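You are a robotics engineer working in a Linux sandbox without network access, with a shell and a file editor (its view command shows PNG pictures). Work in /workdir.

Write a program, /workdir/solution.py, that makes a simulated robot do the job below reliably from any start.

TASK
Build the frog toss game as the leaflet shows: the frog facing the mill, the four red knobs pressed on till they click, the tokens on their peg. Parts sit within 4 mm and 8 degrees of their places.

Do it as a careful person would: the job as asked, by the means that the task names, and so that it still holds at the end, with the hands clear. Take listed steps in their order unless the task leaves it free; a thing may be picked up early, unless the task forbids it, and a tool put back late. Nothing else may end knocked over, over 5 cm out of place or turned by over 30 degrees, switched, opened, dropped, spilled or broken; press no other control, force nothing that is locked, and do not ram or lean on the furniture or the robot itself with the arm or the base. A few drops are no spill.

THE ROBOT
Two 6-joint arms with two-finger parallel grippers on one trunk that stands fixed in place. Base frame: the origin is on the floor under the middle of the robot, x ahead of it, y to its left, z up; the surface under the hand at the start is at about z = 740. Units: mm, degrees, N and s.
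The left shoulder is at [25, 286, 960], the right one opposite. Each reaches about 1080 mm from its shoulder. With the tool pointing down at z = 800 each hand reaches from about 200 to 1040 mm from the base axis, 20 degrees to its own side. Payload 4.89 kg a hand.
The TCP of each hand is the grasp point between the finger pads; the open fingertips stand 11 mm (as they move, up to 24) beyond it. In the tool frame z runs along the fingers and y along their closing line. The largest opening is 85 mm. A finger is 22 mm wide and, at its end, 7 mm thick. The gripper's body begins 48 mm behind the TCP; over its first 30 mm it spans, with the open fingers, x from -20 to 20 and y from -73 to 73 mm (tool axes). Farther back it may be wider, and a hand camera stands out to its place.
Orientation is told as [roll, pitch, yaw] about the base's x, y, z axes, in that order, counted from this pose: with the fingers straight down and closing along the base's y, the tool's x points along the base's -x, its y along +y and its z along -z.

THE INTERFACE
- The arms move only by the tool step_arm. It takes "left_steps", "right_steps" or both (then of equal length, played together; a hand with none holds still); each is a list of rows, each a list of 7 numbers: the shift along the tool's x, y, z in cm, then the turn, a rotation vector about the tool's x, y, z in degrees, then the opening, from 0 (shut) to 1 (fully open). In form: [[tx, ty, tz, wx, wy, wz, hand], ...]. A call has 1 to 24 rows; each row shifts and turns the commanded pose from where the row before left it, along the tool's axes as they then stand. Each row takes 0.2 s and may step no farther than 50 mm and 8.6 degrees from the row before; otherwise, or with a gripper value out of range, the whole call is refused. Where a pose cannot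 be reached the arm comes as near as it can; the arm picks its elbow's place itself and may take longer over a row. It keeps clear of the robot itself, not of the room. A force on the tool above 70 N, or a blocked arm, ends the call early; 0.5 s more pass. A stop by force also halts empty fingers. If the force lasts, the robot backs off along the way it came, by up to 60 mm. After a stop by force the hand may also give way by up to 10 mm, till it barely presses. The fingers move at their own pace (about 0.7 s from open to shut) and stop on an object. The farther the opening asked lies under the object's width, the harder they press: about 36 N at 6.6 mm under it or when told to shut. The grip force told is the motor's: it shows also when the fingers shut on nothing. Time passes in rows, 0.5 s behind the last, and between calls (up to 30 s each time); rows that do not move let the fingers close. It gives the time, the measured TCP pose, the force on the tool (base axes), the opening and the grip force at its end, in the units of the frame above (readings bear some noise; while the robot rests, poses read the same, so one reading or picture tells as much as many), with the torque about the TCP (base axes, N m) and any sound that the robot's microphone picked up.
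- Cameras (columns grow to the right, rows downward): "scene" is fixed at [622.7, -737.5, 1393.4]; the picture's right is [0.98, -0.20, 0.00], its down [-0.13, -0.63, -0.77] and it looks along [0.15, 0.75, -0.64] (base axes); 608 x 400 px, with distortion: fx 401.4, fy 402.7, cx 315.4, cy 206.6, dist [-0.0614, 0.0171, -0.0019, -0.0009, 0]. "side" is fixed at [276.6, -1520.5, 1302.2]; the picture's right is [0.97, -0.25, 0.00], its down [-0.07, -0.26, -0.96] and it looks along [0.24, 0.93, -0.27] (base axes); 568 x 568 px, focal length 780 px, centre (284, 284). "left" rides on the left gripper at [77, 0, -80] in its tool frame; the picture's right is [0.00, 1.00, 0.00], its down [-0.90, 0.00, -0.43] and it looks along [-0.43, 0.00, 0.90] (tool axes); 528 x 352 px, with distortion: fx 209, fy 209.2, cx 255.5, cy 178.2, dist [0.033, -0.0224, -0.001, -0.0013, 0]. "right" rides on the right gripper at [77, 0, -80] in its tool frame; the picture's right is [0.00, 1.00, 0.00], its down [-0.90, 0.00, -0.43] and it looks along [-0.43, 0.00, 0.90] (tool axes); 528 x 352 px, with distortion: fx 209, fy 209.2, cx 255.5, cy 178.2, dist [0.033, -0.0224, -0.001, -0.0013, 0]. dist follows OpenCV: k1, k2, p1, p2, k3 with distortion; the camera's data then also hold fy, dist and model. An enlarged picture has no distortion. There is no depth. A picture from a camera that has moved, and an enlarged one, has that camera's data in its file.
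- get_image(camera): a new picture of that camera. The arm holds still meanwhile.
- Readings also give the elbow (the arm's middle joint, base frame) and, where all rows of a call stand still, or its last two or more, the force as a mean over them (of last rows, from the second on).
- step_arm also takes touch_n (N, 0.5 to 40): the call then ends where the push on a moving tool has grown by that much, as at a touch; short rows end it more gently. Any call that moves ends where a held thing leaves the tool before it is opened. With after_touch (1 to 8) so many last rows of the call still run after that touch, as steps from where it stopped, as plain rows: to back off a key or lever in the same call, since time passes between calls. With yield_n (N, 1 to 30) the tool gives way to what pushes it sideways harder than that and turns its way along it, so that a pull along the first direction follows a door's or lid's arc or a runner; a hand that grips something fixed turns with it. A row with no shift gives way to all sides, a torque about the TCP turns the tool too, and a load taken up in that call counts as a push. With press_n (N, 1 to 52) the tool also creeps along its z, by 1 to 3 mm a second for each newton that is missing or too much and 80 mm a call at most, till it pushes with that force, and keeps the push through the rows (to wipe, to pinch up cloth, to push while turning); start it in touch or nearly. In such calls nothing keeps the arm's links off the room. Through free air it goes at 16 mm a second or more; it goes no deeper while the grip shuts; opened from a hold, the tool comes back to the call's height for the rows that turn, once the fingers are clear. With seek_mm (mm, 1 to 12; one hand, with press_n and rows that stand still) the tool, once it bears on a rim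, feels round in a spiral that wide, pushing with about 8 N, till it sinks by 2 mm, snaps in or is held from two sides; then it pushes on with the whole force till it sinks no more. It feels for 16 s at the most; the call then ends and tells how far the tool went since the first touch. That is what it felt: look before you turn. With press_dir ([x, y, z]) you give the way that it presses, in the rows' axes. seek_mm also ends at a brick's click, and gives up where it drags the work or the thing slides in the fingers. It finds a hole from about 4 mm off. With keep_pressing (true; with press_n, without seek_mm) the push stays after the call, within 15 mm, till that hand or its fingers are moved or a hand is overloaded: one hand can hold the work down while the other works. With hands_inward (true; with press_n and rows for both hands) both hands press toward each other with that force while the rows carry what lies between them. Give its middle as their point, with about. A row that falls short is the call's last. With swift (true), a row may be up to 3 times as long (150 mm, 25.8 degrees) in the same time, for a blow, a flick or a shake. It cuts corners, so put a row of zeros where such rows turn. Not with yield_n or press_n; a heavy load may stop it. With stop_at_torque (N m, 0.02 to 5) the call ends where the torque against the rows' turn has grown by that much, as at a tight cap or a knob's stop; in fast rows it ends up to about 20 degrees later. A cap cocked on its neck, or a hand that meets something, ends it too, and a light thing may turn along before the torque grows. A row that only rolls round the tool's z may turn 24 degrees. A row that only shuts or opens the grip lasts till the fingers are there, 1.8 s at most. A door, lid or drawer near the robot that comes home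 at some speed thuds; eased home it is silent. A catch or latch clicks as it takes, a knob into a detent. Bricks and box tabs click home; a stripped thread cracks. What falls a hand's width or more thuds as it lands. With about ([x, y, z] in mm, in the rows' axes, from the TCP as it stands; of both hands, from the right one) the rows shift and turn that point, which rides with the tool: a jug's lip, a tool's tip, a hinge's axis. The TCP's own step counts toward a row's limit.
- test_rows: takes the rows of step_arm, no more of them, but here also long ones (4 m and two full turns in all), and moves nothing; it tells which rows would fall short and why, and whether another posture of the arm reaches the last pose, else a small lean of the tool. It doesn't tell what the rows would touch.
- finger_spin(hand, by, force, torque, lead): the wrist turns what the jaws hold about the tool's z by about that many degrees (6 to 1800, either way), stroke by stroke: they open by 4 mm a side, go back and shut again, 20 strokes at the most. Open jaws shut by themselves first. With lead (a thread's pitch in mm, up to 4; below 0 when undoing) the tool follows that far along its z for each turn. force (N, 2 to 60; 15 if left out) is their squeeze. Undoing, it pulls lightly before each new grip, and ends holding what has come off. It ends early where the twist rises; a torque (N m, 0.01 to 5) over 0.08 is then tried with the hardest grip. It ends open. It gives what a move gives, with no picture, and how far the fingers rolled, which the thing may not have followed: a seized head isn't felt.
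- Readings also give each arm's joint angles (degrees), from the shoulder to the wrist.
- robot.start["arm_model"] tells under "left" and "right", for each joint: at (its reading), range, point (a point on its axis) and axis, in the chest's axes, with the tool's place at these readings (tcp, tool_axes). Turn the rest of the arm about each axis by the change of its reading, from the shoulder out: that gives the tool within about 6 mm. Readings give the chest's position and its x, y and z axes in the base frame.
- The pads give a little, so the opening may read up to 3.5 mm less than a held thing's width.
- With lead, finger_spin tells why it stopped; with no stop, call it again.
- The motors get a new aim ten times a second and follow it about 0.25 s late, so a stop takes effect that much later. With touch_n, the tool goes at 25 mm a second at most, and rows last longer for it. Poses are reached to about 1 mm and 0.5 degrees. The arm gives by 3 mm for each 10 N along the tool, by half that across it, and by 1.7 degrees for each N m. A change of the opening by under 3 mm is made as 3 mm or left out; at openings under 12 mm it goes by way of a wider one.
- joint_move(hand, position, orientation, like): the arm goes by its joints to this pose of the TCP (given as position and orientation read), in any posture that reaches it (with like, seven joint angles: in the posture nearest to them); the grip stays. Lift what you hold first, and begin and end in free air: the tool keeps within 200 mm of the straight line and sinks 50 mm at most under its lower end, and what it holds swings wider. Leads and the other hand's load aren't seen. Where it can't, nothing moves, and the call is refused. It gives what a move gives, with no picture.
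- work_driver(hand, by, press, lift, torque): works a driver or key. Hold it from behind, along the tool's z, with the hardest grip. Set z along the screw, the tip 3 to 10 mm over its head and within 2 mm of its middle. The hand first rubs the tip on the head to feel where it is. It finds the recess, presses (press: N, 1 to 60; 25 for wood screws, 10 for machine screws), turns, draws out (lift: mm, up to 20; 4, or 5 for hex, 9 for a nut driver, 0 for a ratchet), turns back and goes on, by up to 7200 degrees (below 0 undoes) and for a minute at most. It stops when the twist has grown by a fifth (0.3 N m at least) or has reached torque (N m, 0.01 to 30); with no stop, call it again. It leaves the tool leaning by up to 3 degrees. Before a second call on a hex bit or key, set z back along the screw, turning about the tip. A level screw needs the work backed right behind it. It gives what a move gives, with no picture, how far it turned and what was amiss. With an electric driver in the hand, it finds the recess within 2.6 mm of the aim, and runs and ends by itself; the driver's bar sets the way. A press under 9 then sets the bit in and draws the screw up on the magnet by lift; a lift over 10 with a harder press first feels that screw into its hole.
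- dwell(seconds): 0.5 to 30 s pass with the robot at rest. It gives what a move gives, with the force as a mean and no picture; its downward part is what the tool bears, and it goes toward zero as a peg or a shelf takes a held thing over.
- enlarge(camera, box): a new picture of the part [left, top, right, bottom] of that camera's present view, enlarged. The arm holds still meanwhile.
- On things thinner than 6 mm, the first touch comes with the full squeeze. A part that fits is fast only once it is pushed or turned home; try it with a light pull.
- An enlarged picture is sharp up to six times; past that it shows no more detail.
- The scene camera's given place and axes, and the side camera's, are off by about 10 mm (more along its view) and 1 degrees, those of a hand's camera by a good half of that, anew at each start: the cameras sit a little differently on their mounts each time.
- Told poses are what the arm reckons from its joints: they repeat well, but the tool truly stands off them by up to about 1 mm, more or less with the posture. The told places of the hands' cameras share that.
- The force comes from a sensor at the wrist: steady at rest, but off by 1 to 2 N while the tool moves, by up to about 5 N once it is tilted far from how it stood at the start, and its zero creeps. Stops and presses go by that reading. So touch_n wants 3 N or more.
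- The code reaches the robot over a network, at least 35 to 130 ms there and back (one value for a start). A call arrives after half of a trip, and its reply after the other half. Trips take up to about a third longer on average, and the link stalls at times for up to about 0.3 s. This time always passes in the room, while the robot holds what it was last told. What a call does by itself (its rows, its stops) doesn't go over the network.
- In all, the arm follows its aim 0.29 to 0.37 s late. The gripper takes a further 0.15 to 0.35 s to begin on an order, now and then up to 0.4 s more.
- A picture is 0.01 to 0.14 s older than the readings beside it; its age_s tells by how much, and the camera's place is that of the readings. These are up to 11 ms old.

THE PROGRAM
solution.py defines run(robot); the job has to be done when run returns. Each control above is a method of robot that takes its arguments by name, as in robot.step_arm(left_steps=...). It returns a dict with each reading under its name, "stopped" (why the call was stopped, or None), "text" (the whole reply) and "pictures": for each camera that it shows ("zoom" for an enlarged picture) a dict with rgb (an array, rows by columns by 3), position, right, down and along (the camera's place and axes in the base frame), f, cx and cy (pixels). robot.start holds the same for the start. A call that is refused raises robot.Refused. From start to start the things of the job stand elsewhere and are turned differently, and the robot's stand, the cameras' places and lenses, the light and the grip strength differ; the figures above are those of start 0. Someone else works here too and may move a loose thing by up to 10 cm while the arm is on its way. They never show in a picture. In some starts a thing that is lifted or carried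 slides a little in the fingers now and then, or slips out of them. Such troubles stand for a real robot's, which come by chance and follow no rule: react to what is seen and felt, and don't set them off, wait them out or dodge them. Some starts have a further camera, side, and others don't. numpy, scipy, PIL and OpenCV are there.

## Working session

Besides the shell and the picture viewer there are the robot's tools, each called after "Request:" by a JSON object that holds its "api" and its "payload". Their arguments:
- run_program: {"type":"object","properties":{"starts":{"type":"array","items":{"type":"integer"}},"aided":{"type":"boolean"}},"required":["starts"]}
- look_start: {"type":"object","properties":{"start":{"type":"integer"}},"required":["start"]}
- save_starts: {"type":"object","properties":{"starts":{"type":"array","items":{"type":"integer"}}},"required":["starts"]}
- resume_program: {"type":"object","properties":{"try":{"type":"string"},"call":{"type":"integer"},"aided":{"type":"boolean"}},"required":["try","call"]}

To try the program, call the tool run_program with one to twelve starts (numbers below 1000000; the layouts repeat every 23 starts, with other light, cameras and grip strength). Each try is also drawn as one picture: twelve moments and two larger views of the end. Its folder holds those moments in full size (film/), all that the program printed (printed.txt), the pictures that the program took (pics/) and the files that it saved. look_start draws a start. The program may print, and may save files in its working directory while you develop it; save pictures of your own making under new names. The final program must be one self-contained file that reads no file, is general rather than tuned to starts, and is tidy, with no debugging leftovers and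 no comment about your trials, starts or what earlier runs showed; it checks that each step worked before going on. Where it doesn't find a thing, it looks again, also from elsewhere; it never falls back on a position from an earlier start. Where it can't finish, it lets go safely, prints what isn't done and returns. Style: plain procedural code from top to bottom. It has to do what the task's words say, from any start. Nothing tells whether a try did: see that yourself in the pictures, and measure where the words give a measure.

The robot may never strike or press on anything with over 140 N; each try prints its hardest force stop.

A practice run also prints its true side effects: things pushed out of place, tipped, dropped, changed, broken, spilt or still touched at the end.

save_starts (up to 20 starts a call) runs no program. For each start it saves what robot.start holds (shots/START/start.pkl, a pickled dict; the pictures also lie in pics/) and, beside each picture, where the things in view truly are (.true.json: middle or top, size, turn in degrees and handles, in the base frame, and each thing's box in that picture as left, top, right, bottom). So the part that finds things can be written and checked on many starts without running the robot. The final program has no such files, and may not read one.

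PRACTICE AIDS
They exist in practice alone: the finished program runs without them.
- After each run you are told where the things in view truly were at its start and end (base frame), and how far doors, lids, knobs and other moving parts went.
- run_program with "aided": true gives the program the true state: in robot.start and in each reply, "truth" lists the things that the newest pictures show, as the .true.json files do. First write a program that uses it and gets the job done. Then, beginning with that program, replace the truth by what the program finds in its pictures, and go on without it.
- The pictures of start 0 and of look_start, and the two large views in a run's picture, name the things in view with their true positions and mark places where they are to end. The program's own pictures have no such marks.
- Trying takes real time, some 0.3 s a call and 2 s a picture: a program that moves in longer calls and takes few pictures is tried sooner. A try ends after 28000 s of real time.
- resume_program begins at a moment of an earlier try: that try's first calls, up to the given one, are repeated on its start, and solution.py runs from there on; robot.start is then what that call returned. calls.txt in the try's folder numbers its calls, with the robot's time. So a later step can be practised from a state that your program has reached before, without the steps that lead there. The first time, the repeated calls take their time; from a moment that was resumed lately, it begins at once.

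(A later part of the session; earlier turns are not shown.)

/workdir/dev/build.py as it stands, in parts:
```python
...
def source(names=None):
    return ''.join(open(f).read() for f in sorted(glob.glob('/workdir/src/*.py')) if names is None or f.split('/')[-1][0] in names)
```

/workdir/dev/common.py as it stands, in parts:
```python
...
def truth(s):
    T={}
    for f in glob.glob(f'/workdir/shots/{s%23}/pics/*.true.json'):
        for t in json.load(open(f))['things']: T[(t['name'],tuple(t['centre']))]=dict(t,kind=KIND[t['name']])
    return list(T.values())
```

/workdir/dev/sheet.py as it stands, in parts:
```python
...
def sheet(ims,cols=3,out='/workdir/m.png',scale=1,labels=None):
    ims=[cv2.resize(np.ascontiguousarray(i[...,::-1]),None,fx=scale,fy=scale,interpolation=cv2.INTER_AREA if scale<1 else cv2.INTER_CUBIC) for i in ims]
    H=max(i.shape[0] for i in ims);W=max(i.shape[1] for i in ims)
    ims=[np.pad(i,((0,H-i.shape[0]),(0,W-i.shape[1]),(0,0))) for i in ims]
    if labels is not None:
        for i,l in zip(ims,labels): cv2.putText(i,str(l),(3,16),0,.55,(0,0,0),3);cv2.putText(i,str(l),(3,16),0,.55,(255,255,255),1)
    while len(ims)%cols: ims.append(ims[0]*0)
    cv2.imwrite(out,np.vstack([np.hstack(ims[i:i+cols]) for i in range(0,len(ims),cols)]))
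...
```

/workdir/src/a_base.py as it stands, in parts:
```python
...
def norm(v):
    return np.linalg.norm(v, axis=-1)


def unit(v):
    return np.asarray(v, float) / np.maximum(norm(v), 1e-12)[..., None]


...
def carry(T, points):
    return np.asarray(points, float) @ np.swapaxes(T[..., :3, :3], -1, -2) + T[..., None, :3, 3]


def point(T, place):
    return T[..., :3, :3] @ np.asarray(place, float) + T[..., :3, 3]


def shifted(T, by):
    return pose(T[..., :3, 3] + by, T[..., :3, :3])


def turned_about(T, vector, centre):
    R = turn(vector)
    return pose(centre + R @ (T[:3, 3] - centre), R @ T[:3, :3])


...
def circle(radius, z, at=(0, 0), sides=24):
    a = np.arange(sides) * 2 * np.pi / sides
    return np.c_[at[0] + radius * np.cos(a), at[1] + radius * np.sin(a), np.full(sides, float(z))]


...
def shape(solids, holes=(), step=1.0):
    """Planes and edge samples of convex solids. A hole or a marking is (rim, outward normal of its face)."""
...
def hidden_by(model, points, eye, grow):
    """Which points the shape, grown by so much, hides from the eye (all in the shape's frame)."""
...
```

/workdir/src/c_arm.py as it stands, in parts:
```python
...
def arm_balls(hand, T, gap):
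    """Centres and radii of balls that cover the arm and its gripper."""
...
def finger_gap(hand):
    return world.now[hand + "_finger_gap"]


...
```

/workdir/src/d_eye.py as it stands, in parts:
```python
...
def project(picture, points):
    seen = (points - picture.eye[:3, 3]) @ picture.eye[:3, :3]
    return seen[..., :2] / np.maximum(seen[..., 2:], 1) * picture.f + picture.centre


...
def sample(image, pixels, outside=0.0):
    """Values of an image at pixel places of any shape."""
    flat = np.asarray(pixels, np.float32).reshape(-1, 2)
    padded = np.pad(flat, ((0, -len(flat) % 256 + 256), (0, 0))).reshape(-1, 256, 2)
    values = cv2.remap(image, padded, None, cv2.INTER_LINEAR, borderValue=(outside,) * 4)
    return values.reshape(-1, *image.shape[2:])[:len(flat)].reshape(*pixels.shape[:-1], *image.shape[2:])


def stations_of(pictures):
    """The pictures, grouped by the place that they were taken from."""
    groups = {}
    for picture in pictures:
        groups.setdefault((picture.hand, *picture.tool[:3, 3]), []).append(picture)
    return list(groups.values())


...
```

```bash
cd /workdir; cat src/c_arm.py src/d_eye.py src/e_find.py
```

```text
# ---------------------------------------------------------------- the arms

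MIRROR = {"left": np.array([1.0, 1, 1]), "right": np.array([1.0, -1, 1])}
SHOULDER = np.array([60.0, 420.0, 960.0])
UPPER_ARM, FOREARM, SIDEWAYS, WRIST, HAND = 425.0, 392.1, 134.0, 100.0, 242.1
CAMERA = pose((77, 0, -80), np.array([(0, 1, 0), (-0.9026, 0, -0.4304), (-0.4304, 0, 0.9026)]).T)


def wrist_axes(swing, lean):
    """Directions out along the arm's plane, across it, and along the middle wrist joint."""
    out = np.stack([np.cos(swing), np.sin(swing), 0 * swing], -1)
    return out, np.cross(Z, out), out * np.cos(lean)[..., None] + Z * np.sin(lean)[..., None]


def posture(hand, T):
    """How the arm stands for tool poses: the angles that set the tool's axes, its joints, and what it has to spare."""
    z, x = T[..., :3, 2] * MIRROR[hand], T[..., :3, 0] * MIRROR[hand]
    w = T[..., :3, 3] * MIRROR[hand] - HAND * z - SHOULDER
    swing = np.arctan2(w[..., 1], w[..., 0]) + np.arcsin(SIDEWAYS / np.maximum(norm(w[..., :2]), SIDEWAYS))
    lean = np.arctan2(z[..., 0] * np.cos(swing) + z[..., 1] * np.sin(swing), -z[..., 2])
    out, across, e = wrist_axes(swing, lean)
    side = np.arcsin(np.clip((z * across).sum(-1), -1, 1))
    roll = np.arctan2(-(x * np.cross(e, z)).sum(-1), -(x * e).sum(-1))
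    end = w - WRIST * e + SIDEWAYS * across
    bend = np.arccos(np.clip((norm(end) ** 2 - UPPER_ARM ** 2 - FOREARM ** 2) / (2 * UPPER_ARM * FOREARM), -1, 1))
    rise = np.arctan2((end * out).sum(-1), end[..., 2]) - np.arctan2(FOREARM * np.sin(bend), UPPER_ARM + FOREARM * np.cos(bend))
    elbow = UPPER_ARM * (out * np.sin(rise)[..., None] + Z * np.cos(rise)[..., None])
    joints = np.stack([0 * w, elbow, end, w - WRIST * e, w], -2)
    limits = [814 - norm(end), norm(end) - 300, 172 - np.degrees(abs(roll)), 68 - np.degrees(abs(side)),
              85 - np.degrees(abs(lean)), 265 - np.degrees(rise + bend + lean)]
    return SimpleNamespace(angles=np.stack([swing, lean, side, roll], -1), joints=(joints + SHOULDER) * MIRROR[hand],
                           spare=np.min(limits, 0))


def tool_axes(hand, angles):
    swing, lean, side, roll = np.moveaxis(angles, -1, 0)
    out, across, e = wrist_axes(swing, lean)
    z = np.cross(across, e) * np.cos(side)[..., None] + across * np.sin(side)[..., None]
    x = -e * np.cos(roll)[..., None] - np.cross(e, z) * np.sin(roll)[..., None]
    x, z = x * MIRROR[hand], z * MIRROR[hand]
    return np.stack([x, np.cross(z, x), z], -1)


def fingertip(gap):
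    """How far the fingertips stand beyond the TCP."""
    return 24 - 57.15 + np.sqrt(57.15 ** 2 - (gap / 2 - 6.2) ** 2)


def gripper_balls(gap):
    """Balls (x, y, z, radius) that cover the gripper, in its own frame."""
    y, z = gap / 2, fingertip(gap)
    knuckle = np.array([np.interp(gap, (0, 38, 85), v) for v in ((56, 62, 63), (-66, -77, -90))])
    finger = [grid((-6.8, 0, 6.8), (y + 2, y + 5), z - 2, 2), grid((-9, -3, 3, 9), (y + 2, y + 5), z - 5, 2),
              grid((-7.5, 0, 7.5), y + 3.5, z - np.array([10, 16, 23, 30]), 3.6),
              grid((-7.5, 0, 7.5), y + 9.5, z - np.array([10.5, 18, 28, 38]), 4),
              grid((-11, 0, 11), y + 25, z - 49, 8), grid((-11, 0, 11), y + 10, z - 46, 8),
              grid((-10, 10), (y + 25 + knuckle[0]) / 2, (z - 49 + knuckle[1]) / 2, 10), grid((-10, 10), *knuckle, 11),
              grid((-10, 10), (0, 17), -58, 12), grid(0, 22, -80, 25)]
    body = [(0, 0, -120, 48), (-44, 0, -97, 19), (-44, 0, -116, 19), (81, 0, -100, 27), (52, 0, -114, 18)]
    return np.vstack(finger + [f * (1, -1, 1, 1) for f in finger] + [body])


def arm_balls(hand, T, gap):
    """Centres and radii of balls that cover the arm and its gripper."""
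    shoulder, elbow, end, wrist1, wrist2 = np.moveaxis(posture(hand, T).joints, -2, 0)
    links = [(shoulder, elbow, (0.6, 1.0), 150), (elbow, end, (0.3, 0.5, 0.7, 0.85, 1.05), 66), (end, wrist1, (0.5, 1, 1.2), 62),
             (wrist1, wrist2, (0.5, 1, 1.15), 62), (wrist2, T[..., :3, 3], (-0.1, 0.17, 0.33), 56)]
    centres = np.stack([a + s * (b - a) for a, b, shares, _ in links for s in shares], -2)
    radii = [radius for *_, shares, radius in links for _ in shares]
    gripper = gripper_balls(gap)
    return np.concatenate([centres, carry(T, gripper[:, :3])], -2), np.r_[radii, gripper[:, 3]]


def tool(hand):
    axes = Rotation.from_euler("xyz", world.now[hand + "_orientation"], degrees=True).as_matrix()
    return pose(world.now[hand + "_position"], axes * (-1, 1, -1))


def finger_gap(hand):
    return world.now[hand + "_finger_gap"]


def sweep(hand, A, B, fine=1):
    """Tool poses from A to B, a row apart: the TCP goes straight while the wrist's joints turn evenly."""
    a, b = posture(hand, A).angles, posture(hand, B).angles
    axes = tool_axes(hand, np.linspace(a, b, 21))
    turning = 20 * norm(turn_of(axes[1:] @ axes[:-1].transpose(0, 2, 1))).max()
    count = fine * int(max(norm(B[:3, 3] - A[:3, 3]) / 45, turning / 8) + 1)
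    return pose(np.linspace(A[:3, 3], B[:3, 3], count + 1), tool_axes(hand, np.linspace(a, b, count + 1)))[1:]


def follow(hand, path, rest=2, **options):
    """Moves the tool through poses and lets it come to rest. Tells why it was stopped, if it was."""
    steps = inv(np.array([tool(hand), *path[:-1]])) @ np.array(path)
    rows = np.vstack([np.c_[steps[:, :3, 3] / 10, turn_of(steps[:, :3, :3])], np.zeros((rest, 6))])
    rows = np.c_[rows, np.full(len(rows), world.opening[hand] / 85)].tolist()
    for first in range(0, len(rows), 24):
        world.now = world.robot.step_arm(**{hand + "_steps": rows[first:first + 24]}, **options)
        if world.now["stopped"]:
            return world.now["stopped"]
    return None


def go(hand, T, **options):
    return follow(hand, sweep(hand, tool(hand), T), **options)


def set_fingers(hand, gap):
    world.opening[hand] = float(np.clip(gap, 0, 85))
    follow(hand, [tool(hand)])


# ---------------------------------------------------------------- pictures

LENS = SimpleNamespace(f=209.0, centre=np.array([255.5, 178.2]), size=np.array([528, 352]))


def enlarge(hand, middle, zoom):
    """An enlarged picture about a pixel of the hand camera's view."""
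    size = np.ceil(LENS.size / zoom)
    corner = np.clip(middle - size / 2, 0, LENS.size - size).round()
    told = world.robot.enlarge(camera=hand, box=[int(v) for v in (*corner, *(corner + size))])["pictures"]["zoom"]
    axes = Rotation.from_matrix(np.c_[told["right"], told["down"], told["along"]] @ CAMERA[:3, :3].T).as_matrix()
    T = pose(world.now[hand + "_position"], axes)
    return SimpleNamespace(rgb=told["rgb"], f=told["f"], centre=np.array([told["cx"], told["cy"]]) - 0.5, hand=hand,
                           tool=T, eye=T @ world.mount[hand], gap=finger_gap(hand))


def project(picture, points):
    seen = (points - picture.eye[:3, 3]) @ picture.eye[:3, :3]
    return seen[..., :2] / np.maximum(seen[..., 2:], 1) * picture.f + picture.centre


def rays(picture, pixels):
    return np.c_[(pixels - picture.centre) / picture.f, np.ones(len(pixels))]


def station(target, azimuth, tilt, distance, roll=0.0):
    """The tool pose that has a target in the clear part of the camera's view, seen along an azimuth."""
    view = turn(Z * azimuth) @ turn(Y * -tilt)
    axes = view @ turn(Z * roll) @ turn(Y * 10) * (-1, 1, -1)
    return pose(target + view @ Z * distance - axes @ CAMERA[:3, 3], axes)


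def sample(image, pixels, outside=0.0):
    """Values of an image at pixel places of any shape."""
    flat = np.asarray(pixels, np.float32).reshape(-1, 2)
    padded = np.pad(flat, ((0, -len(flat) % 256 + 256), (0, 0))).reshape(-1, 256, 2)
    values = cv2.remap(image, padded, None, cv2.INTER_LINEAR, borderValue=(outside,) * 4)
    return values.reshape(-1, *image.shape[2:])[:len(flat)].reshape(*pixels.shape[:-1], *image.shape[2:])


def stations_of(pictures):
    """The pictures, grouped by the place that they were taken from."""
    groups = {}
    for picture in pictures:
        groups.setdefault((picture.hand, *picture.tool[:3, 3]), []).append(picture)
    return list(groups.values())


# ---------------------------------------------------------------- how a camera sits on its hand

def grain_features(pictures):
    """Features of the wood's grain from one station: places on the table, descriptors, and rays in the camera."""
    step, low, size = 0.8, np.array([450.0, pictures[0].tool[1, 3] - 560]), (900, 1400)
    top, wood = np.full(size[::-1], 128, np.uint8), np.zeros(size[::-1], np.uint8)
    for picture in pictures:
        rgb = picture.rgb.astype(np.float32) + 4
        grey = np.log(rgb.sum(2))
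        grey = np.clip(128 + 500 * (grey - cv2.GaussianBlur(grey, (0, 0), 9)), 0, 255).astype(np.uint8)
        plane = np.c_[X * step, Y * step, (*low, TABLE) - picture.eye[:3, 3]]
        warp = np.c_[X * picture.f, Y * picture.f, (*picture.centre, 1)] @ picture.eye[:3, :3].T @ plane
        for source, target in ((grey, top), (np.uint8(rgb[..., 0] > 1.3 * rgb[..., 2]), wood)):
            cv2.warpPerspective(source, warp, size, target, cv2.WARP_INVERSE_MAP | cv2.INTER_LINEAR, cv2.BORDER_TRANSPARENT)
    sift = cv2.SIFT_create(4000, contrastThreshold=0.012, enable_precise_upscale=True)
    upright = {key.pt: cv2.KeyPoint(*key.pt, key.size, 0, 0, key.octave) for key in sift.detect(top, cv2.erode(wood, np.ones((9, 9))))}
    keys, descriptors = sift.compute(top, list(upright.values()))
    places = low + step * np.array([key.pt for key in keys])
    return places, descriptors, unit(carry(inv(pictures[0].eye), np.c_[places, np.full(len(places), TABLE)]))


def matching_rays(a, b):
    """Pairs of rays to the same features from two stations. A match counts if those around it agree."""
    near = np.zeros((len(a[0]), len(b[0])), np.uint8)
    close = cKDTree(a[0]).sparse_distance_matrix(cKDTree(b[0]), 35, output_type="ndarray")
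    near[close["i"], close["j"]] = 1
    pairs = np.array([(p[0].queryIdx, p[0].trainIdx) for p in cv2.BFMatcher().knnMatch(a[1], b[1], 2, near)
                      if len(p) == 2 and p[0].distance < min(0.85 * p[1].distance, 280)], int).reshape(-1, 2)
    motion = np.c_[a[0][pairs[:, 0]] / 50, b[0][pairs[:, 1]] - a[0][pairs[:, 0]]]
    pairs = pairs[cKDTree(motion).query_ball_point(motion, 1.2, return_length=True) > 3]
    pairs = pairs[::len(pairs) // 80 + 1]
    return np.c_[a[2][pairs[:, 0]], b[2][pairs[:, 1]]]


def calibrate(pictures):
    """Corrects the cameras' mounts so that rays to matching features meet, and do so on the table, deck or tray."""
    stations = stations_of(pictures)
    features = [grain_features(group) for group in stations]
    matches = np.array([(i, j, *rays) for (i, a), (j, b) in itertools.combinations(enumerate(features), 2)
                        for rays in matching_rays(a, b)]).reshape(-1, 8)
    ends = matches[:, :2].astype(int).T
    tools = np.array([group[0].tool for group in stations])
    hands = np.array([HANDS.index(group[0].hand) for group in stations])
    if np.bincount(hands[ends.ravel()], minlength=2).min() < 100:
        raise Trouble("too little grain is in view to check the cameras")
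    levels = np.array([TABLE, TABLE + 12, TRAY])

    def cameras(x):
        moves = pose(x.reshape(-1, 6)[:, :3], turn(x.reshape(-1, 6)[:, 3:]))
        mounts, arms, own = CAMERA @ moves[:2], moves[2:4], moves[4:]
        return mounts, shifted(tools @ own @ mounts[hands], arms[hands, :3, 3])

    def misses(x):
        eyes = cameras(x)[1]
        a, b = (np.einsum("nij,nj->ni", eyes[k, :3, :3], ray) for k, ray in zip(ends, (matches[:, 2:5], matches[:, 5:])))
        start, across = eyes[ends[0], :3, 3], np.cross(a, b)
        base = eyes[ends[1], :3, 3] - start
        height = start[:, 2] + a[:, 2] * (np.cross(base, b) * across).sum(1) / norm(across) ** 2
        level = levels[abs(height[:, None] - levels).argmin(1)]
        return np.array([(base * unit(across)).sum(1), (height - level) * norm(across) / 2])

    spreads = np.repeat([(8, 0.6)] * 2 + [(0.5, 1)] * 2 + [(0.35, 0.035)] * len(stations), 3)
    x = np.zeros(len(spreads))
    for scale in (16, 8, 4, 2, 1, 0.7, 0.5, 0.4, 0.4):
        now = misses(x)
        weights = (np.cumprod(1 / (1 + (now / scale) ** 2), 0) * [[1], [scale < 1]]).ravel() / 0.6
        slopes = np.array([(misses(x + 1e-5 * e) - now).ravel() / 1e-5 for e in np.eye(len(x))]).T.clip(-50, 50) * weights[:, None]
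        x -= np.linalg.solve(slopes.T @ slopes + np.diag(spreads ** -2), slopes.T @ (now.ravel() * weights) + x / spreads ** 2)
    mounts, eyes = cameras(x)
    world.mount = dict(zip(HANDS, mounts))
    for group, eye in zip(stations, eyes):
        for picture in group:
            picture.eye = eye
    return x, misses(x), hands[ends]


# ---------------------------------------------------------------- finding things by their colour

def colours(picture):
    """For each colour of the game, how well each pixel fits it (0 to 255)."""
    if not hasattr(picture, "colours"):
        logs = np.log(cv2.GaussianBlur(picture.rgb.astype(np.float32), (0, 0), 0.8) + 3)
        u, v, light = logs[..., 0] - logs[..., 1], logs[..., 2] - logs[..., 1], logs.max(2)
        around = cv2.resize(cv2.medianBlur(np.uint8(light[::4, ::4] * 45), 31), light.shape[::-1]) / 45
        margins = {"red": u + 0.55 * v - 0.33,
                   "blue": np.minimum(v - 0.12, -u - 0.05),
                   "green": np.minimum(-u - 0.14, 0.1 - v),
                   "brass": np.minimum(-0.27 - v - 1.9 * u, u + 0.1),
                   "black": np.minimum((around - light - 0.55) / 2, 0.15 - np.maximum(abs(u - 0.08), abs(v + 0.2) / 2.5)),
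                   "pale": np.minimum(0.1 - abs(u - 0.06), (light - 4.6) / 3),
                   "white": np.minimum(0.1 - np.maximum(abs(u - 0.02), abs(v + 0.03)), (light - 4.4) / 3)}
        picture.colours = {name: np.uint8(np.clip(0.5 + margin / 0.12, 0, 1) * 255) for name, margin in margins.items()}
    return picture.colours
```

```bash
cd /workdir; cat solution.py dev/build.py dev/common.py dev/c1.py dev/c5.py dev/metro.py
```

```text
import sys,pickle; sys.path.insert(0,'/workdir/dev')
import build; exec(build.source('abcd'))
def run(robot):
    world.robot=robot;world.now=robot.start;world.opening={h:85. for h in HANDS};world.mount={h:CAMERA for h in HANDS}
    park=lambda h: go(h,pose((430,560,1080)*MIRROR[h],np.diag([-1.,1,-1])))
    L=[]
    park('right')
    for h in HANDS:
        s=MIRROR[h][1]
        for k,(x,y,az,tilt,d) in enumerate([(880,100,0,45,560),(680,440,80,35,430),(620,230,140,20,330),(890,150,0,15,380),(830,150,-75,35,430),(670,40,-135,30,480),(620,330,0,20,290)]):
            T=station(np.array([x,y*s,740.]),az*s,tilt,d)
            if posture(h,T).spare<0: print('skip',k);continue
            r=go(h,T)
            if r: print(r)
            for m in grid((100,260,420),(62,165)):
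                p=enlarge(h,m,2.8);p.k=k;p.reading=tool(h);L.append(p)
        park(h)
    pickle.dump(L,open('log.pkl','wb'))
import sys,glob
def source(names=None):
    return ''.join(open(f).read() for f in sorted(glob.glob('/workdir/src/*.py')) if names is None or f.split('/')[-1][0] in names)
import sys,time,pickle,glob,json; sys.path.insert(0,'/workdir/dev')
import numpy as np
from sheet import sheet
np.set_printoptions(suppress=True,precision=2,linewidth=170)
KIND={'green game cabinet':'cabinet','long divider':'long divider','short divider':'short divider','cream game deck':'deck','green back board':'back board','brass frog':'frog','black mill post':'post','blue bridge':'bridge','red paddle mill':'mill','brass token':'token','red corner knob':'knob'}
def truth(s):
    T={}
    for f in glob.glob(f'/workdir/shots/{s%23}/pics/*.true.json'):
        for t in json.load(open(f))['things']: T[(t['name'],tuple(t['centre']))]=dict(t,kind=KIND[t['name']])
    return list(T.values())
from common import *
import build; exec(build.source('abcd'))
for f in sorted(glob.glob('/workdir/runs/'+sys.argv[1]+'*/log.pkl')):
    L=pickle.load(open(f,'rb'));t=time.time();x,e,H=calibrate(L);ok=abs(e[0])<.5
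    print(f[14:25],x[:6],x[6:12],'arms',x[12:15],x[18:21],np.bincount(H.sum(0)[ok]),'%.2f %.2f %.0fs'%(ok.mean(),np.median(abs(e[0,ok])),time.time()-t))
    pickle.dump(L,open('/workdir/dev/S%s.pkl'%f.split('start')[1].split('/')[0],'wb'))
from common import *
import build; exec(build.source('abcde'))
def ortho(L,T,xs,ys):
    g=np.stack(np.meshgrid(xs,ys,[0.]),-1)[:,:,0];P=carry(T,g.reshape(-1,3)).reshape(g.shape);A=[]
    for p in L:
        u=project(p,P);ok=((u>1)&(u<(526,352))).all(-1)
        if ok.mean()<.03: continue
        v=sample(p.rgb,u).astype(np.float32);v[~ok]=np.nan;A.append(v)
    im=np.nan_to_num(np.nanmedian(A,0)).astype(np.uint8)
    for i,x in enumerate(xs):
        if x%50==0: im[::6,i]=(0,255,255);cv2.putText(im,'%d'%x,(i+2,12),0,.4,(255,255,255))
    for i,y in enumerate(ys):
        if y%50==0: im[i,::6]=(0,255,255);cv2.putText(im,'%d'%y,(2,i-2),0,.4,(255,255,255))
    return im
if __name__=='__main__':
    L=pickle.load(open('S13.pkl','rb'))
    a=ortho(L,pose([835,-155,756],turn(Z*-90)),np.arange(-180,180,.5),np.arange(-330,60,.5))
    L2=pickle.load(open('S31.pkl','rb'))
    b=ortho([p for p in L2 if p.hand=='left'],pose([882.5,475.5,760],turn(Z*-75)),np.arange(-150,150,.5),np.arange(-90,90,.5))
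    q=np.array([882,475,760.]);c=sorted([p for p in L2 if ((project(p,q)>70)&(project(p,q)<(460,300))).all()],key=lambda p:norm(p.eye[:3,3]-q))
    sheet([a,np.vstack([np.pad(b,((0,0),(0,120),(0,0))),np.pad(c[0].rgb,((0,0),(0,192),(0,0)))])],2)
import pickle,sys,cv2,numpy as np
sys.path.insert(0,'/workdir/dev')
exec(open('/workdir/src/a_base.py').read())
from sheet import sheet
np.set_printoptions(suppress=True,precision=2,linewidth=150)
def prj(z,P):
    c=(P-z['P'])@z['Q'];return c[:,:2]/c[:,2:]*z['f']+[z['cx']-.5,z['cy']-.5]
def visible(m,T,z,sil=False):
    eye=point(inv(T),z['P']);d=eye-m['at'];f1=(d*m['n1']).sum(1)>0;f2=(d*m['n2']).sum(1)>0
    k=np.where(m['rim'],f1,(f1!=f2)|(m['sharp']&f1&f2&(not sil)))
    i=np.flatnonzero(k);u=prj(z,carry(T,m['at'][i]));i=i[(u>6).all(1)&(u<[521,347]).all(1)]
    return i[~hidden_by(m,m['at'][i],eye,-.05)]
def overlay(m,T,z,sc=1.5,crop=None):
    im=cv2.resize(z['rgb'],None,fx=sc,fy=sc,interpolation=cv2.INTER_CUBIC)
    i=visible(m,T,z)
    for u in (prj(z,carry(T,m['at'][i]))+.5)*sc-.5: cv2.circle(im,(int(u[0]*16),int(u[1]*16)),10,(0,255,255),-1,cv2.LINE_AA,4)
    if crop:
        u=((prj(z,point(T,m['middle'])[None])[0]+.5)*sc).astype(int);x=max(0,u[0]-crop//2);y=max(0,u[1]-crop//2);im=im[y:y+crop,x:x+crop]
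    return im
def search(z,u,n,R):
    if 'F' not in z:
        l=cv2.GaussianBlur(z['rgb'].astype(np.float32),(0,0),.7)
        z['F']=np.dstack([l.mean(2),1.5*(l[...,0]-l[...,1]),1.5*(l[...,2]-l[...,1])])
    s=np.arange(-R-2,R+3);t=n[:,::-1]*[1,-1];pr=0
    for o in(-1.5,0,1.5):
        g=(u[:,None]+s[None,:,None]*n[:,None]+o*t[:,None]).astype(np.float32)
        pr=pr+cv2.remap(z['F'],g[...,0],g[...,1],cv2.INTER_LINEAR,borderMode=cv2.BORDER_REPLICATE)/3
    G=np.linalg.norm(pr[:,2:]-pr[:,:-2],axis=2);a,b,c=G[:,:-2],G[:,1:-1],G[:,2:]
    lv=(pr[:,4:,0]+pr[:,:-4,0])/2+25;a,b,c=a/lv,b/lv,c/lv
    sc=np.where((b>=a)&(b>c),np.sqrt(b),0)*np.exp(-.5*(s[2:-2]/(R*.6))**2);k=sc.argmax(1);r=np.arange(len(u))
    a,b,c=a[r,k],b[r,k],c[r,k]
    return s[2:-2][k]+.5*(a-c)/np.minimum(a-2*b+c,-1e-6),np.minimum(b/.15,1)*(sc.max(1)>0)
def nudge(T,x,c): return shifted(turned_about(T,x[3:6],c),x[:3])
def metro(make,par,free,sets,Rs=(14,10,7,5,4,3,3),sil=False,step=.7,slop=.15):
    """sets: list of [T, pictures]; surface displacement by signed distance"""
    par=dict(par);p0=dict(par)
    for it,R in enumerate(Rs):
        m=shape(*make(**par),step=step);fr=free if it>=2 else []
        D=[]
        base=np.vstack(list(make(**par)[0])+[h[0] for h in make(**par)[1]])
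        # vertex-wise derivative, spread on samples through the edge they lie on
        if fr:
            own=edge_owner(make(**par),m)
            for k in fr:
                q=dict(par);q[k]+=.01;mm=make(**q);dv=(np.vstack(list(mm[0])+[h[0] for h in mm[1]])-base)/.01
                D.append(dv[own[0]]*(1-own[2])[:,None]+dv[own[1]]*own[2][:,None])
        npic=sum(len(s[1]) for s in sets);N=len(fr)+6*len(sets)+2*npic;Js=[];rs=[];ws=[];pi=0
        for si,(T,pics) in enumerate(sets):
            c=point(T,m['middle'])
            for z in pics:
                i=visible(m,T,z,sil);pi+=1
                if not len(i): continue
                P=carry(T,m['at'][i]);u=prj(z,P);t=prj(z,P+.1*m['along'][i]@T[:3,:3].T)-u;ln=np.linalg.norm(t,axis=1)*10*m['length'][i];t=unit(t);n=t[:,::-1]*[1,-1]
                g=np.stack([((prj(z,P+.01*e)-u)*n).sum(1)/.01 for e in np.eye(3)],1)
                r,w=search(z,u,n,R);J=np.zeros((len(i),N))
                for k,d in enumerate(D): J[:,k]=(d[i]@T[:3,:3].T*g).sum(1)
                o=len(fr)+6*si;J[:,o:o+3]=g;J[:,o+3:o+6]=np.cross(P-c,g)*np.pi/180
                o=len(fr)+6*len(sets)+2*(pi-1);J[:,o:o+2]=g@z['Q'][:,:2]
                Js.append(J);rs.append(r);ws.append(w*np.minimum(ln,4)/4)
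        J=np.vstack(Js);r=np.concatenate(rs);w0=np.concatenate(ws);x=np.zeros(N)
        pw=np.r_[[1.]*len(fr),[.01]*6*len(sets),[4/slop**2]*2*npic]
        for s in (R/2,R/3,R/5,R/5):
            w=w0/(1+((r-J@x)/s)**2)**2;H=J.T@(J*w[:,None])+np.diag(pw);x=np.linalg.solve(H,J.T@(w*r))
        for k,name in enumerate(fr): par[name]+=x[k]
        for si,s in enumerate(sets): s[0]=nudge(s[0],x[len(fr)+6*si:][:6],point(s[0],m['middle']))
    print(' '.join('%s=%.2f'%(k,par[k]) for k in free),'| med %.2f px'%np.median(abs(r-J@x)[w0>.3]))
    for T,_ in sets: print('  pose',T[:3,3],'z axis',T[:3,2].round(3),'yaw %.1f'%heading(T[:3,0]))
    return shape(*make(**par),step=step),par
def edge_owner(mk,m):
    V=np.vstack(list(mk[0])+[h[0] for h in mk[1]]);E=[];o=0
    for s in mk[0]:
        h=ConvexHull(s);n=h.equations[:,:3]
        for i in range(len(n)):
            for k in range(3):
                j=h.neighbors[i,k]
                if i<j and n[i]@n[j]<.99999: E.append(o+np.delete(h.simplices[i],k))
        o+=len(s)
    for h,_ in mk[1]:
        E+=[(o+i,o+(i-1)%len(h)) for i in range(len(h))];o+=len(h)
    E=np.array(E);a=V[E[:,0]];d=V[E[:,1]]-a;out=[]
    for c in range(0,len(m['at']),300):
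        p=m['at'][c:c+300,None]-a;t=np.clip((p*d).sum(2)/(d*d).sum(1),0,1);k=np.linalg.norm(p-t[...,None]*d,axis=2).argmin(1)
        out.append(np.c_[E[k],t[np.arange(len(k)),k]])
    out=np.vstack(out);return out[:,0].astype(int),out[:,1].astype(int),out[:,2]
L6=pickle.load(open('/workdir/dev/L6.pkl','rb'));L7=pickle.load(open('/workdir/dev/L7.pkl','rb'))
PM=(-1,1)
```

```bash
cd /workdir; cat dev/sheet.py; cat shots/0/pics/*scene.true.json | head -c 1800; ls pics shots
```

```text
import pickle,sys,cv2,numpy as np
def sheet(ims,cols=3,out='/workdir/m.png',scale=1,labels=None):
    ims=[cv2.resize(np.ascontiguousarray(i[...,::-1]),None,fx=scale,fy=scale,interpolation=cv2.INTER_AREA if scale<1 else cv2.INTER_CUBIC) for i in ims]
    H=max(i.shape[0] for i in ims);W=max(i.shape[1] for i in ims)
    ims=[np.pad(i,((0,H-i.shape[0]),(0,W-i.shape[1]),(0,0))) for i in ims]
    if labels is not None:
        for i,l in zip(ims,labels): cv2.putText(i,str(l),(3,16),0,.55,(0,0,0),3);cv2.putText(i,str(l),(3,16),0,.55,(255,255,255),1)
    while len(ims)%cols: ims.append(ims[0]*0)
    cv2.imwrite(out,np.vstack([np.hstack(ims[i:i+cols]) for i in range(0,len(ims),cols)]))
if __name__=='__main__':
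    L=pickle.load(open(sys.argv[1],'rb'));idx=eval(sys.argv[2]);idx=list(idx)
    sheet([L[i]['rgb'] for i in idx],int(sys.argv[3]) if len(sys.argv)>3 else 3,labels=idx,scale=float(sys.argv[4]) if len(sys.argv)>4 else 1)
{"time_s": 0.0, "things": [{"name": "green game cabinet", "centre": [714.0, 96.0, 776.0], "size": [240.0, 200.0, 73.0], "yaw": -81.0, "tilt": 0, "foot_top_z": [740.0, 813.0], "box": [237, 142, 341, 233]}, {"name": "long divider", "centre": [966.0, 329.0, 767.0], "size": [219.0, 6.0, 38.0], "yaw": -124.0, "tilt": 0, "foot_top_z": [748.0, 786.0], "box": [342, 111, 366, 154]}, {"name": "short divider", "centre": [930.0, 353.0, 767.0], "size": [179.0, 6.0, 38.0], "yaw": -124.0, "tilt": 0, "foot_top_z": [748.0, 786.0], "box": [331, 111, 352, 148]}, {"name": "cream game deck", "centre": [632.0, 419.0, 763.0], "size": [240.0, 200.0, 46.0], "yaw": -80.0, "tilt": 0, "foot_top_z": [740.0, 786.0], "box": [207, 112, 288, 162]}, {"name": "green back board", "centre": [835.0, -205.0, 790.0], "size": [180.0, 8.0, 91.0], "yaw": -90.0, "tilt": 0, "foot_top_z": [745.0, 836.0], "box": [352, 219, 386, 303]}, {"name": "brass frog", "centre": [543.0, -34.0, 767.0], "size": [41.0, 46.0, 54.0], "yaw": -26.0, "tilt": 0, "foot_top_z": [740.0, 794.0], "box": [209, 220, 231, 240]}, {"name": "black mill post", "centre": [897.0, -113.0, 762.0], "size": [12.0, 16.0, 44.0], "yaw": 129.0, "tilt": 0, "foot_top_z": [740.0, 784.0], "box": [376, 221, 386, 240]}, {"name": "blue bridge", "centre": [878.0, 35.0, 768.0], "size": [58.0, 14.0, 56.0], "yaw": 178.0, "tilt": 0, "foot_top_z": [740.0, 796.0], "box": [341, 180, 366, 201]}, {"name": "black mill post", "centre": [880.0, -219.0, 762.0], "size": [12.0, 16.0, 44.0], "yaw": 96.0, "tilt": 0, "foot_top_z": [740.0, 784.0], "box": [384, 257, 396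, 276]}, {"name": "blue bridge", "centre": [901.0, -26.0, 768.0], "size": [58.0, 14.0, 56.0], "yaw": 84.0, "tilt": 0, "foot_top_z": [740.0, 796.0], "box": [365, 194, 376, 221]}, {"name": "red paddle mill", "centre": [740pics:

shots:
0
1
10
11
12
13
14
15
16
17
18
19
2
20
21
22
23
24
25
3
4
5
6
7
8
9
```

View /workdir/start0/pics/000_scene.png

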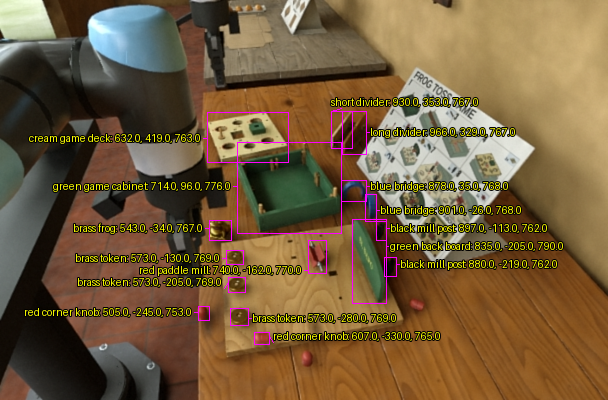

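```bash
cd /workdir; git init -q 2>/dev/null; mv src/e_find.py src/f_find.py
cat > src/e_fit.py <<'EOF'


# ---------------------------------------------------------------- fitting shapes to the edges in pictures

def in_frame(picture, points, border=4):
    pixels = project(picture, points)
    return ((pixels > border) & (pixels < np.array(picture.rgb.shape[1::-1]) - border)).all(-1)


def passing(eye, points, centres):
    """How near the sight lines to points pass each of the centres."""
    ahead = unit(points - eye) @ (centres - eye).T
    along = np.clip(ahead, 0, norm(points - eye)[:, None])
    return np.sqrt(abs(norm(centres - eye) ** 2 - 2 * along * ahead + along ** 2))


def middle_of(thing):
    return point(thing.T, thing.model.middle)


def unhidden(eye, points, things, balls):
    """Which points neither the things nor the robot's balls hide from the eye."""
    centres, radii = balls
    apart = norm(centres - eye) > radii
    free = (passing(eye, points, centres[apart]) > radii[apart]).all(1)
    near = passing(eye, points, np.reshape([middle_of(thing) for thing in things], (-1, 3)))
    for thing, gaps in zip(things, near.T):
        some = free & (gaps < thing.model.radius)
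        if some.any():
            back = inv(thing.T)
            free[some] = ~hidden_by(thing.model.rough, carry(back, points[some]), point(back, eye), -0.3)
    return free


def outline(thing, picture):
    """The points of a thing's edges that show in a picture, and the stretch of edge that each stands for."""
    model, eye = thing.model, picture.eye[:3, 3]
    own_eye = point(inv(thing.T), eye)
    front = [((own_eye - model.at) * normals).sum(1) > 0 for normals in (model.n1, model.n2)]
    i = np.flatnonzero((front[0] != front[1]) | model.sharp & front[0])
    i = i[in_frame(picture, carry(thing.T, model.at[i]))]
    stride = len(i) // 330 + 1
    i = i[::stride]
    i = i[~hidden_by(model, model.at[i], own_eye, -0.05)]
    i = i[unhidden(eye, carry(thing.T, model.at[i]), [other for other in world.things if other is not thing], picture.balls)]
    return carry(thing.T, model.at[i]), stride * model.along[i] @ thing.T[:3, :3].T


def nearest_edges(picture, pixels, normals, reach):
    """How far along their normals the likeliest edges lie from pixels, and how clear they are (0 to 1)."""
    steps = np.arange(-reach - 2, reach + 3)
    lines = pixels[:, None] + steps[:, None] * normals[:, None]
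    sideways = 1.4 * normals[:, None, ::-1] * (1, -1)
    rgb = sample(picture.soft, np.array([lines - sideways, lines, lines + sideways])).mean(0, dtype=np.float32)
    tones = rgb @ np.float32([(1 / 3, 1.5, 0), (1 / 3, -1.5, -1.5), (1 / 3, 0, 1.5)])
    slope = norm(tones[:, 2:] - tones[:, :-2])
    level = (tones[:, 4:, 0] + tones[:, :-4, 0]) / 2 + 25
    before, here, after = slope[:, :-2] / level, slope[:, 1:-1] / level, slope[:, 2:] / level
    merit = np.sqrt(here) * (here >= before) * (here > after) * np.exp(-1.4 * (steps[2:-2] / reach) ** 2)
    best = np.arange(len(pixels)), merit.argmax(1)
    offsets = steps[2:-2][best[1]] + (before - after)[best] / np.minimum(2 * (before - 2 * here + after)[best], -1e-6)
    return offsets.clip(-reach - 1, reach + 1), np.minimum(here[best] / 0.15, 1) * (merit[best] > 0)


def edge_terms(picture, points, stretches, reach):
    """For edge points: pixels to the edge found, pixels per mm of motion, lengths in pixels, and clearness."""
    pixels, axes = project(picture, points), picture.eye[:3, :3]
    tangents = 10 * (project(picture, points + stretches / 10) - pixels)
    normals = unit(tangents)[:, ::-1] * (1, -1)
    scale = picture.f / ((points - picture.eye[:3, 3]) @ axes[:, 2])
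    slopes = scale[:, None] * np.c_[normals, -(normals * (pixels - picture.centre)).sum(1) / picture.f] @ axes.T
    offsets, clearness = nearest_edges(picture, pixels, normals, int(np.clip(reach * scale.mean(), 3, 45)))
    return offsets, slopes, norm(tangents), clearness


def fit(things, spreads, pictures, reach=4.0):
    """Moves things so that their edges fall on those in the pictures. Tells what share of each one's edges is found.

    A spread says how far a thing may be off: (axes, mm along them and degrees about them).
    """
    stations = stations_of(pictures)
    size = 6 * (len(things) + len(stations))
    prior = np.diag(np.tile(np.repeat((0.5, 0.04), 3) ** -2, size // 6))
    for k, (axes, sigmas) in enumerate(spreads):
        both = np.kron(np.eye(2), axes)
        prior[6 * k:6 * k + 6, 6 * k:6 * k + 6] = both / np.square(sigmas) @ both.T
    x, starts, centres = np.zeros(size), [thing.T for thing in things], [middle_of(thing) for thing in things]
    seen, found = {}, np.zeros(len(things))
    for stage, span in enumerate(np.geomspace(reach, 0.6, 5)):
        terms = []
        for (k, thing), (s, group) in itertools.product(enumerate(things), enumerate(stations, len(things))):
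            for picture in group:
                key = k, id(picture)
                if stage % 2 == 0:
                    seen[key] = (inv(thing.T), *outline(thing, picture))
                back, points, stretches = seen[key]
                if len(points) < 5:
                    continue
                points = carry(thing.T @ back, points)
                view = SimpleNamespace(**vars(picture))
                view.eye = shifted(turned_about(picture.eye, x[6 * s + 3:6 * s + 6], picture.eye[:3, 3]), x[6 * s:6 * s + 3])
                offsets, slopes, lengths, clearness = edge_terms(view, points, stretches, span)
                rows = np.zeros((len(points), size))
                rows[:, 6 * k:6 * k + 6] = np.c_[slopes, np.radians(np.cross(points - centres[k], slopes))]
                rows[:, 6 * s:6 * s + 6] = -np.c_[slopes, np.radians(np.cross(points - picture.eye[:3, 3], slopes))]
                weights = lengths / max(3, lengths.sum() / 100)
                terms.append(np.c_[np.full(len(points), k), offsets, weights, clearness, norm(slopes), rows])
        if not terms:
            break
        table = np.vstack(terms)
        (owner, offsets, weights, clearness, scale), rows = table[:, :5].T, table[:, 5:]
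        step = np.zeros(size)
        for share in (0.6, 0.4, 0.3, 0.25):
            agree = 1 / (1 + ((offsets - rows @ step) / np.maximum(share * span * scale, 0.8)) ** 2) ** 2
            weighted = rows.T * (weights * clearness * agree)
            step = np.linalg.solve(weighted @ rows + prior, weighted @ offsets - prior @ x)
        x += step
        for thing, start, centre, move in zip(things, starts, centres, x.reshape(-1, 6)):
            thing.T = shifted(turned_about(start, move[3:], centre), move[:3])
        hits = np.minimum(2 * clearness, 1) * (abs(offsets - rows @ step) < np.maximum(0.3 * scale, 0.8))
        found = np.array([(weights * hits)[owner == k].sum() / (weights[owner == k].sum() + 3) for k in range(len(things))])
    return found
EOF
python - <<'EOF'
import re
s=open('/workdir/src/d_eye.py').read()
s=s.replace('''    return SimpleNamespace(rgb=told["rgb"], f=told["f"], centre=np.array([told["cx"], told["cy"]]) - 0.5, hand=hand,
                           tool=T, eye=T @ world.mount[hand], gap=finger_gap(hand))
''','''    return SimpleNamespace(rgb=told["rgb"], soft=cv2.GaussianBlur(told["rgb"], (0, 0), 0.7), f=told["f"], hand=hand, tool=T,
                           centre=np.array([told["cx"], told["cy"]]) - 0.5, eye=T @ world.mount[hand], balls=robot_balls())
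''')
open('/workdir/src/d_eye.py','w').write(s)
s=open('/workdir/src/c_arm.py').read()
s=s.replace('''def sweep(hand, A, B''','''def robot_balls():
    return [np.concatenate(part) for part in zip(*[arm_balls(hand, tool(hand), finger_gap(hand)) for hand in HANDS])]


def sweep(hand, A, B''')
open('/workdir/src/c_arm.py','w').write(s)
EOF
cat >> dev/common.py <<'EOF'
def load(s,G):
    """survey pictures of start s, brought up to date; G = globals with the program in it"""
    import cv2
    L=pickle.load(open('/workdir/dev/S%d.pkl'%s,'rb'))
    for p in L:
        p.soft=cv2.GaussianBlur(p.rgb,(0,0),.7);o=G['OTHER'][p.hand]
        p.balls=[np.concatenate(q) for q in zip(G['arm_balls'](p.hand,p.tool,85.),G['arm_balls'](o,G['pose']((430,560,1080)*G['MIRROR'][o],np.diag([-1.,1,-1])),85.))]
    return L
def overlay(G,p,things,sc=1.5,crop=None,at=None):
    import cv2
    im=cv2.resize(p.rgb,None,fx=sc,fy=sc,interpolation=cv2.INTER_CUBIC)
    for t in things:
        for u in (G['project'](p,G['outline'](t,p)[0])+.5)*sc-.5: cv2.circle(im,(int(u[0]*16),int(u[1]*16)),9,(0,255,255),-1,cv2.LINE_AA,4)
    if crop:
        u=((G['project'](p,G['middle_of'](things[0]) if at is None else at)+.5)*sc).astype(int);x=max(0,u[0]-crop//2);y=max(0,u[1]-crop//2);im=im[y:y+crop,x:x+crop]
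    return im
EOF
cat > dev/d1.py <<'EOF'
from common import *
import build; exec(build.source('abcdef'))
ims=[]
for s in (36,40,44):
    L=load(s,globals());T=truth(s);l=[t for t in T if t['kind']=='long divider'][0];sh=[t for t in T if t['kind']=='short divider'][0]
    q=(np.array(l['centre'])+sh['centre'])/2;print(l,sh)
    c=sorted([p for p in L if in_frame(p,q,60)],key=lambda p:norm(p.eye[:3,3]-q))
    ims+=[p.rgb for p in c[:3]]
sheet(ims,3)
EOF
cd dev; python d1.py
```

```text
{'name': 'long divider', 'centre': [936.0, 443.0, 767.0], 'size': [219.0, 6.0, 38.0], 'yaw': -91.0, 'tilt': 0, 'foot_top_z': [748.0, 786.0], 'box': [269, 228, 339, 241], 'kind': 'long divider'} {'name': 'short divider', 'centre': [892.0, 444.0, 767.0], 'size': [179.0, 6.0, 38.0], 'yaw': -91.0, 'tilt': 0, 'foot_top_z': [748.0, 786.0], 'box': [278, 213, 353, 226], 'kind': 'short divider'}
{'name': 'long divider', 'centre': [850.0, 550.0, 767.0], 'size': [219.0, 6.0, 38.0], 'yaw': -79.0, 'tilt': 0, 'foot_top_z': [748.0, 786.0], 'box': [374, 249, 431, 267], 'kind': 'long divider'} {'name': 'short divider', 'centre': [807.0, 541.0, 767.0], 'size': [179.0, 6.0, 38.0], 'yaw': -79.0, 'tilt': 0, 'foot_top_z': [748.0, 786.0], 'box': [365, 235, 425, 255], 'kind': 'short divider'}
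{'name': 'long divider', 'centre': [911.0, 390.0, 767.0], 'size': [219.0, 6.0, 38.0], 'yaw': -110.0, 'tilt': 0, 'foot_top_z': [748.0, 786.0], 'box': [326, 243, 422, 280], 'kind': 'long divider'} {'name': 'short divider', 'centre': [870.0, 405.0, 767.0], 'size': [179.0, 6.0, 38.0], 'yaw': -110.0, 'tilt': 0, 'foot_top_z': [748.0, 786.0], 'box': [385, 242, 428, 267], 'kind': 'short divider'}
```

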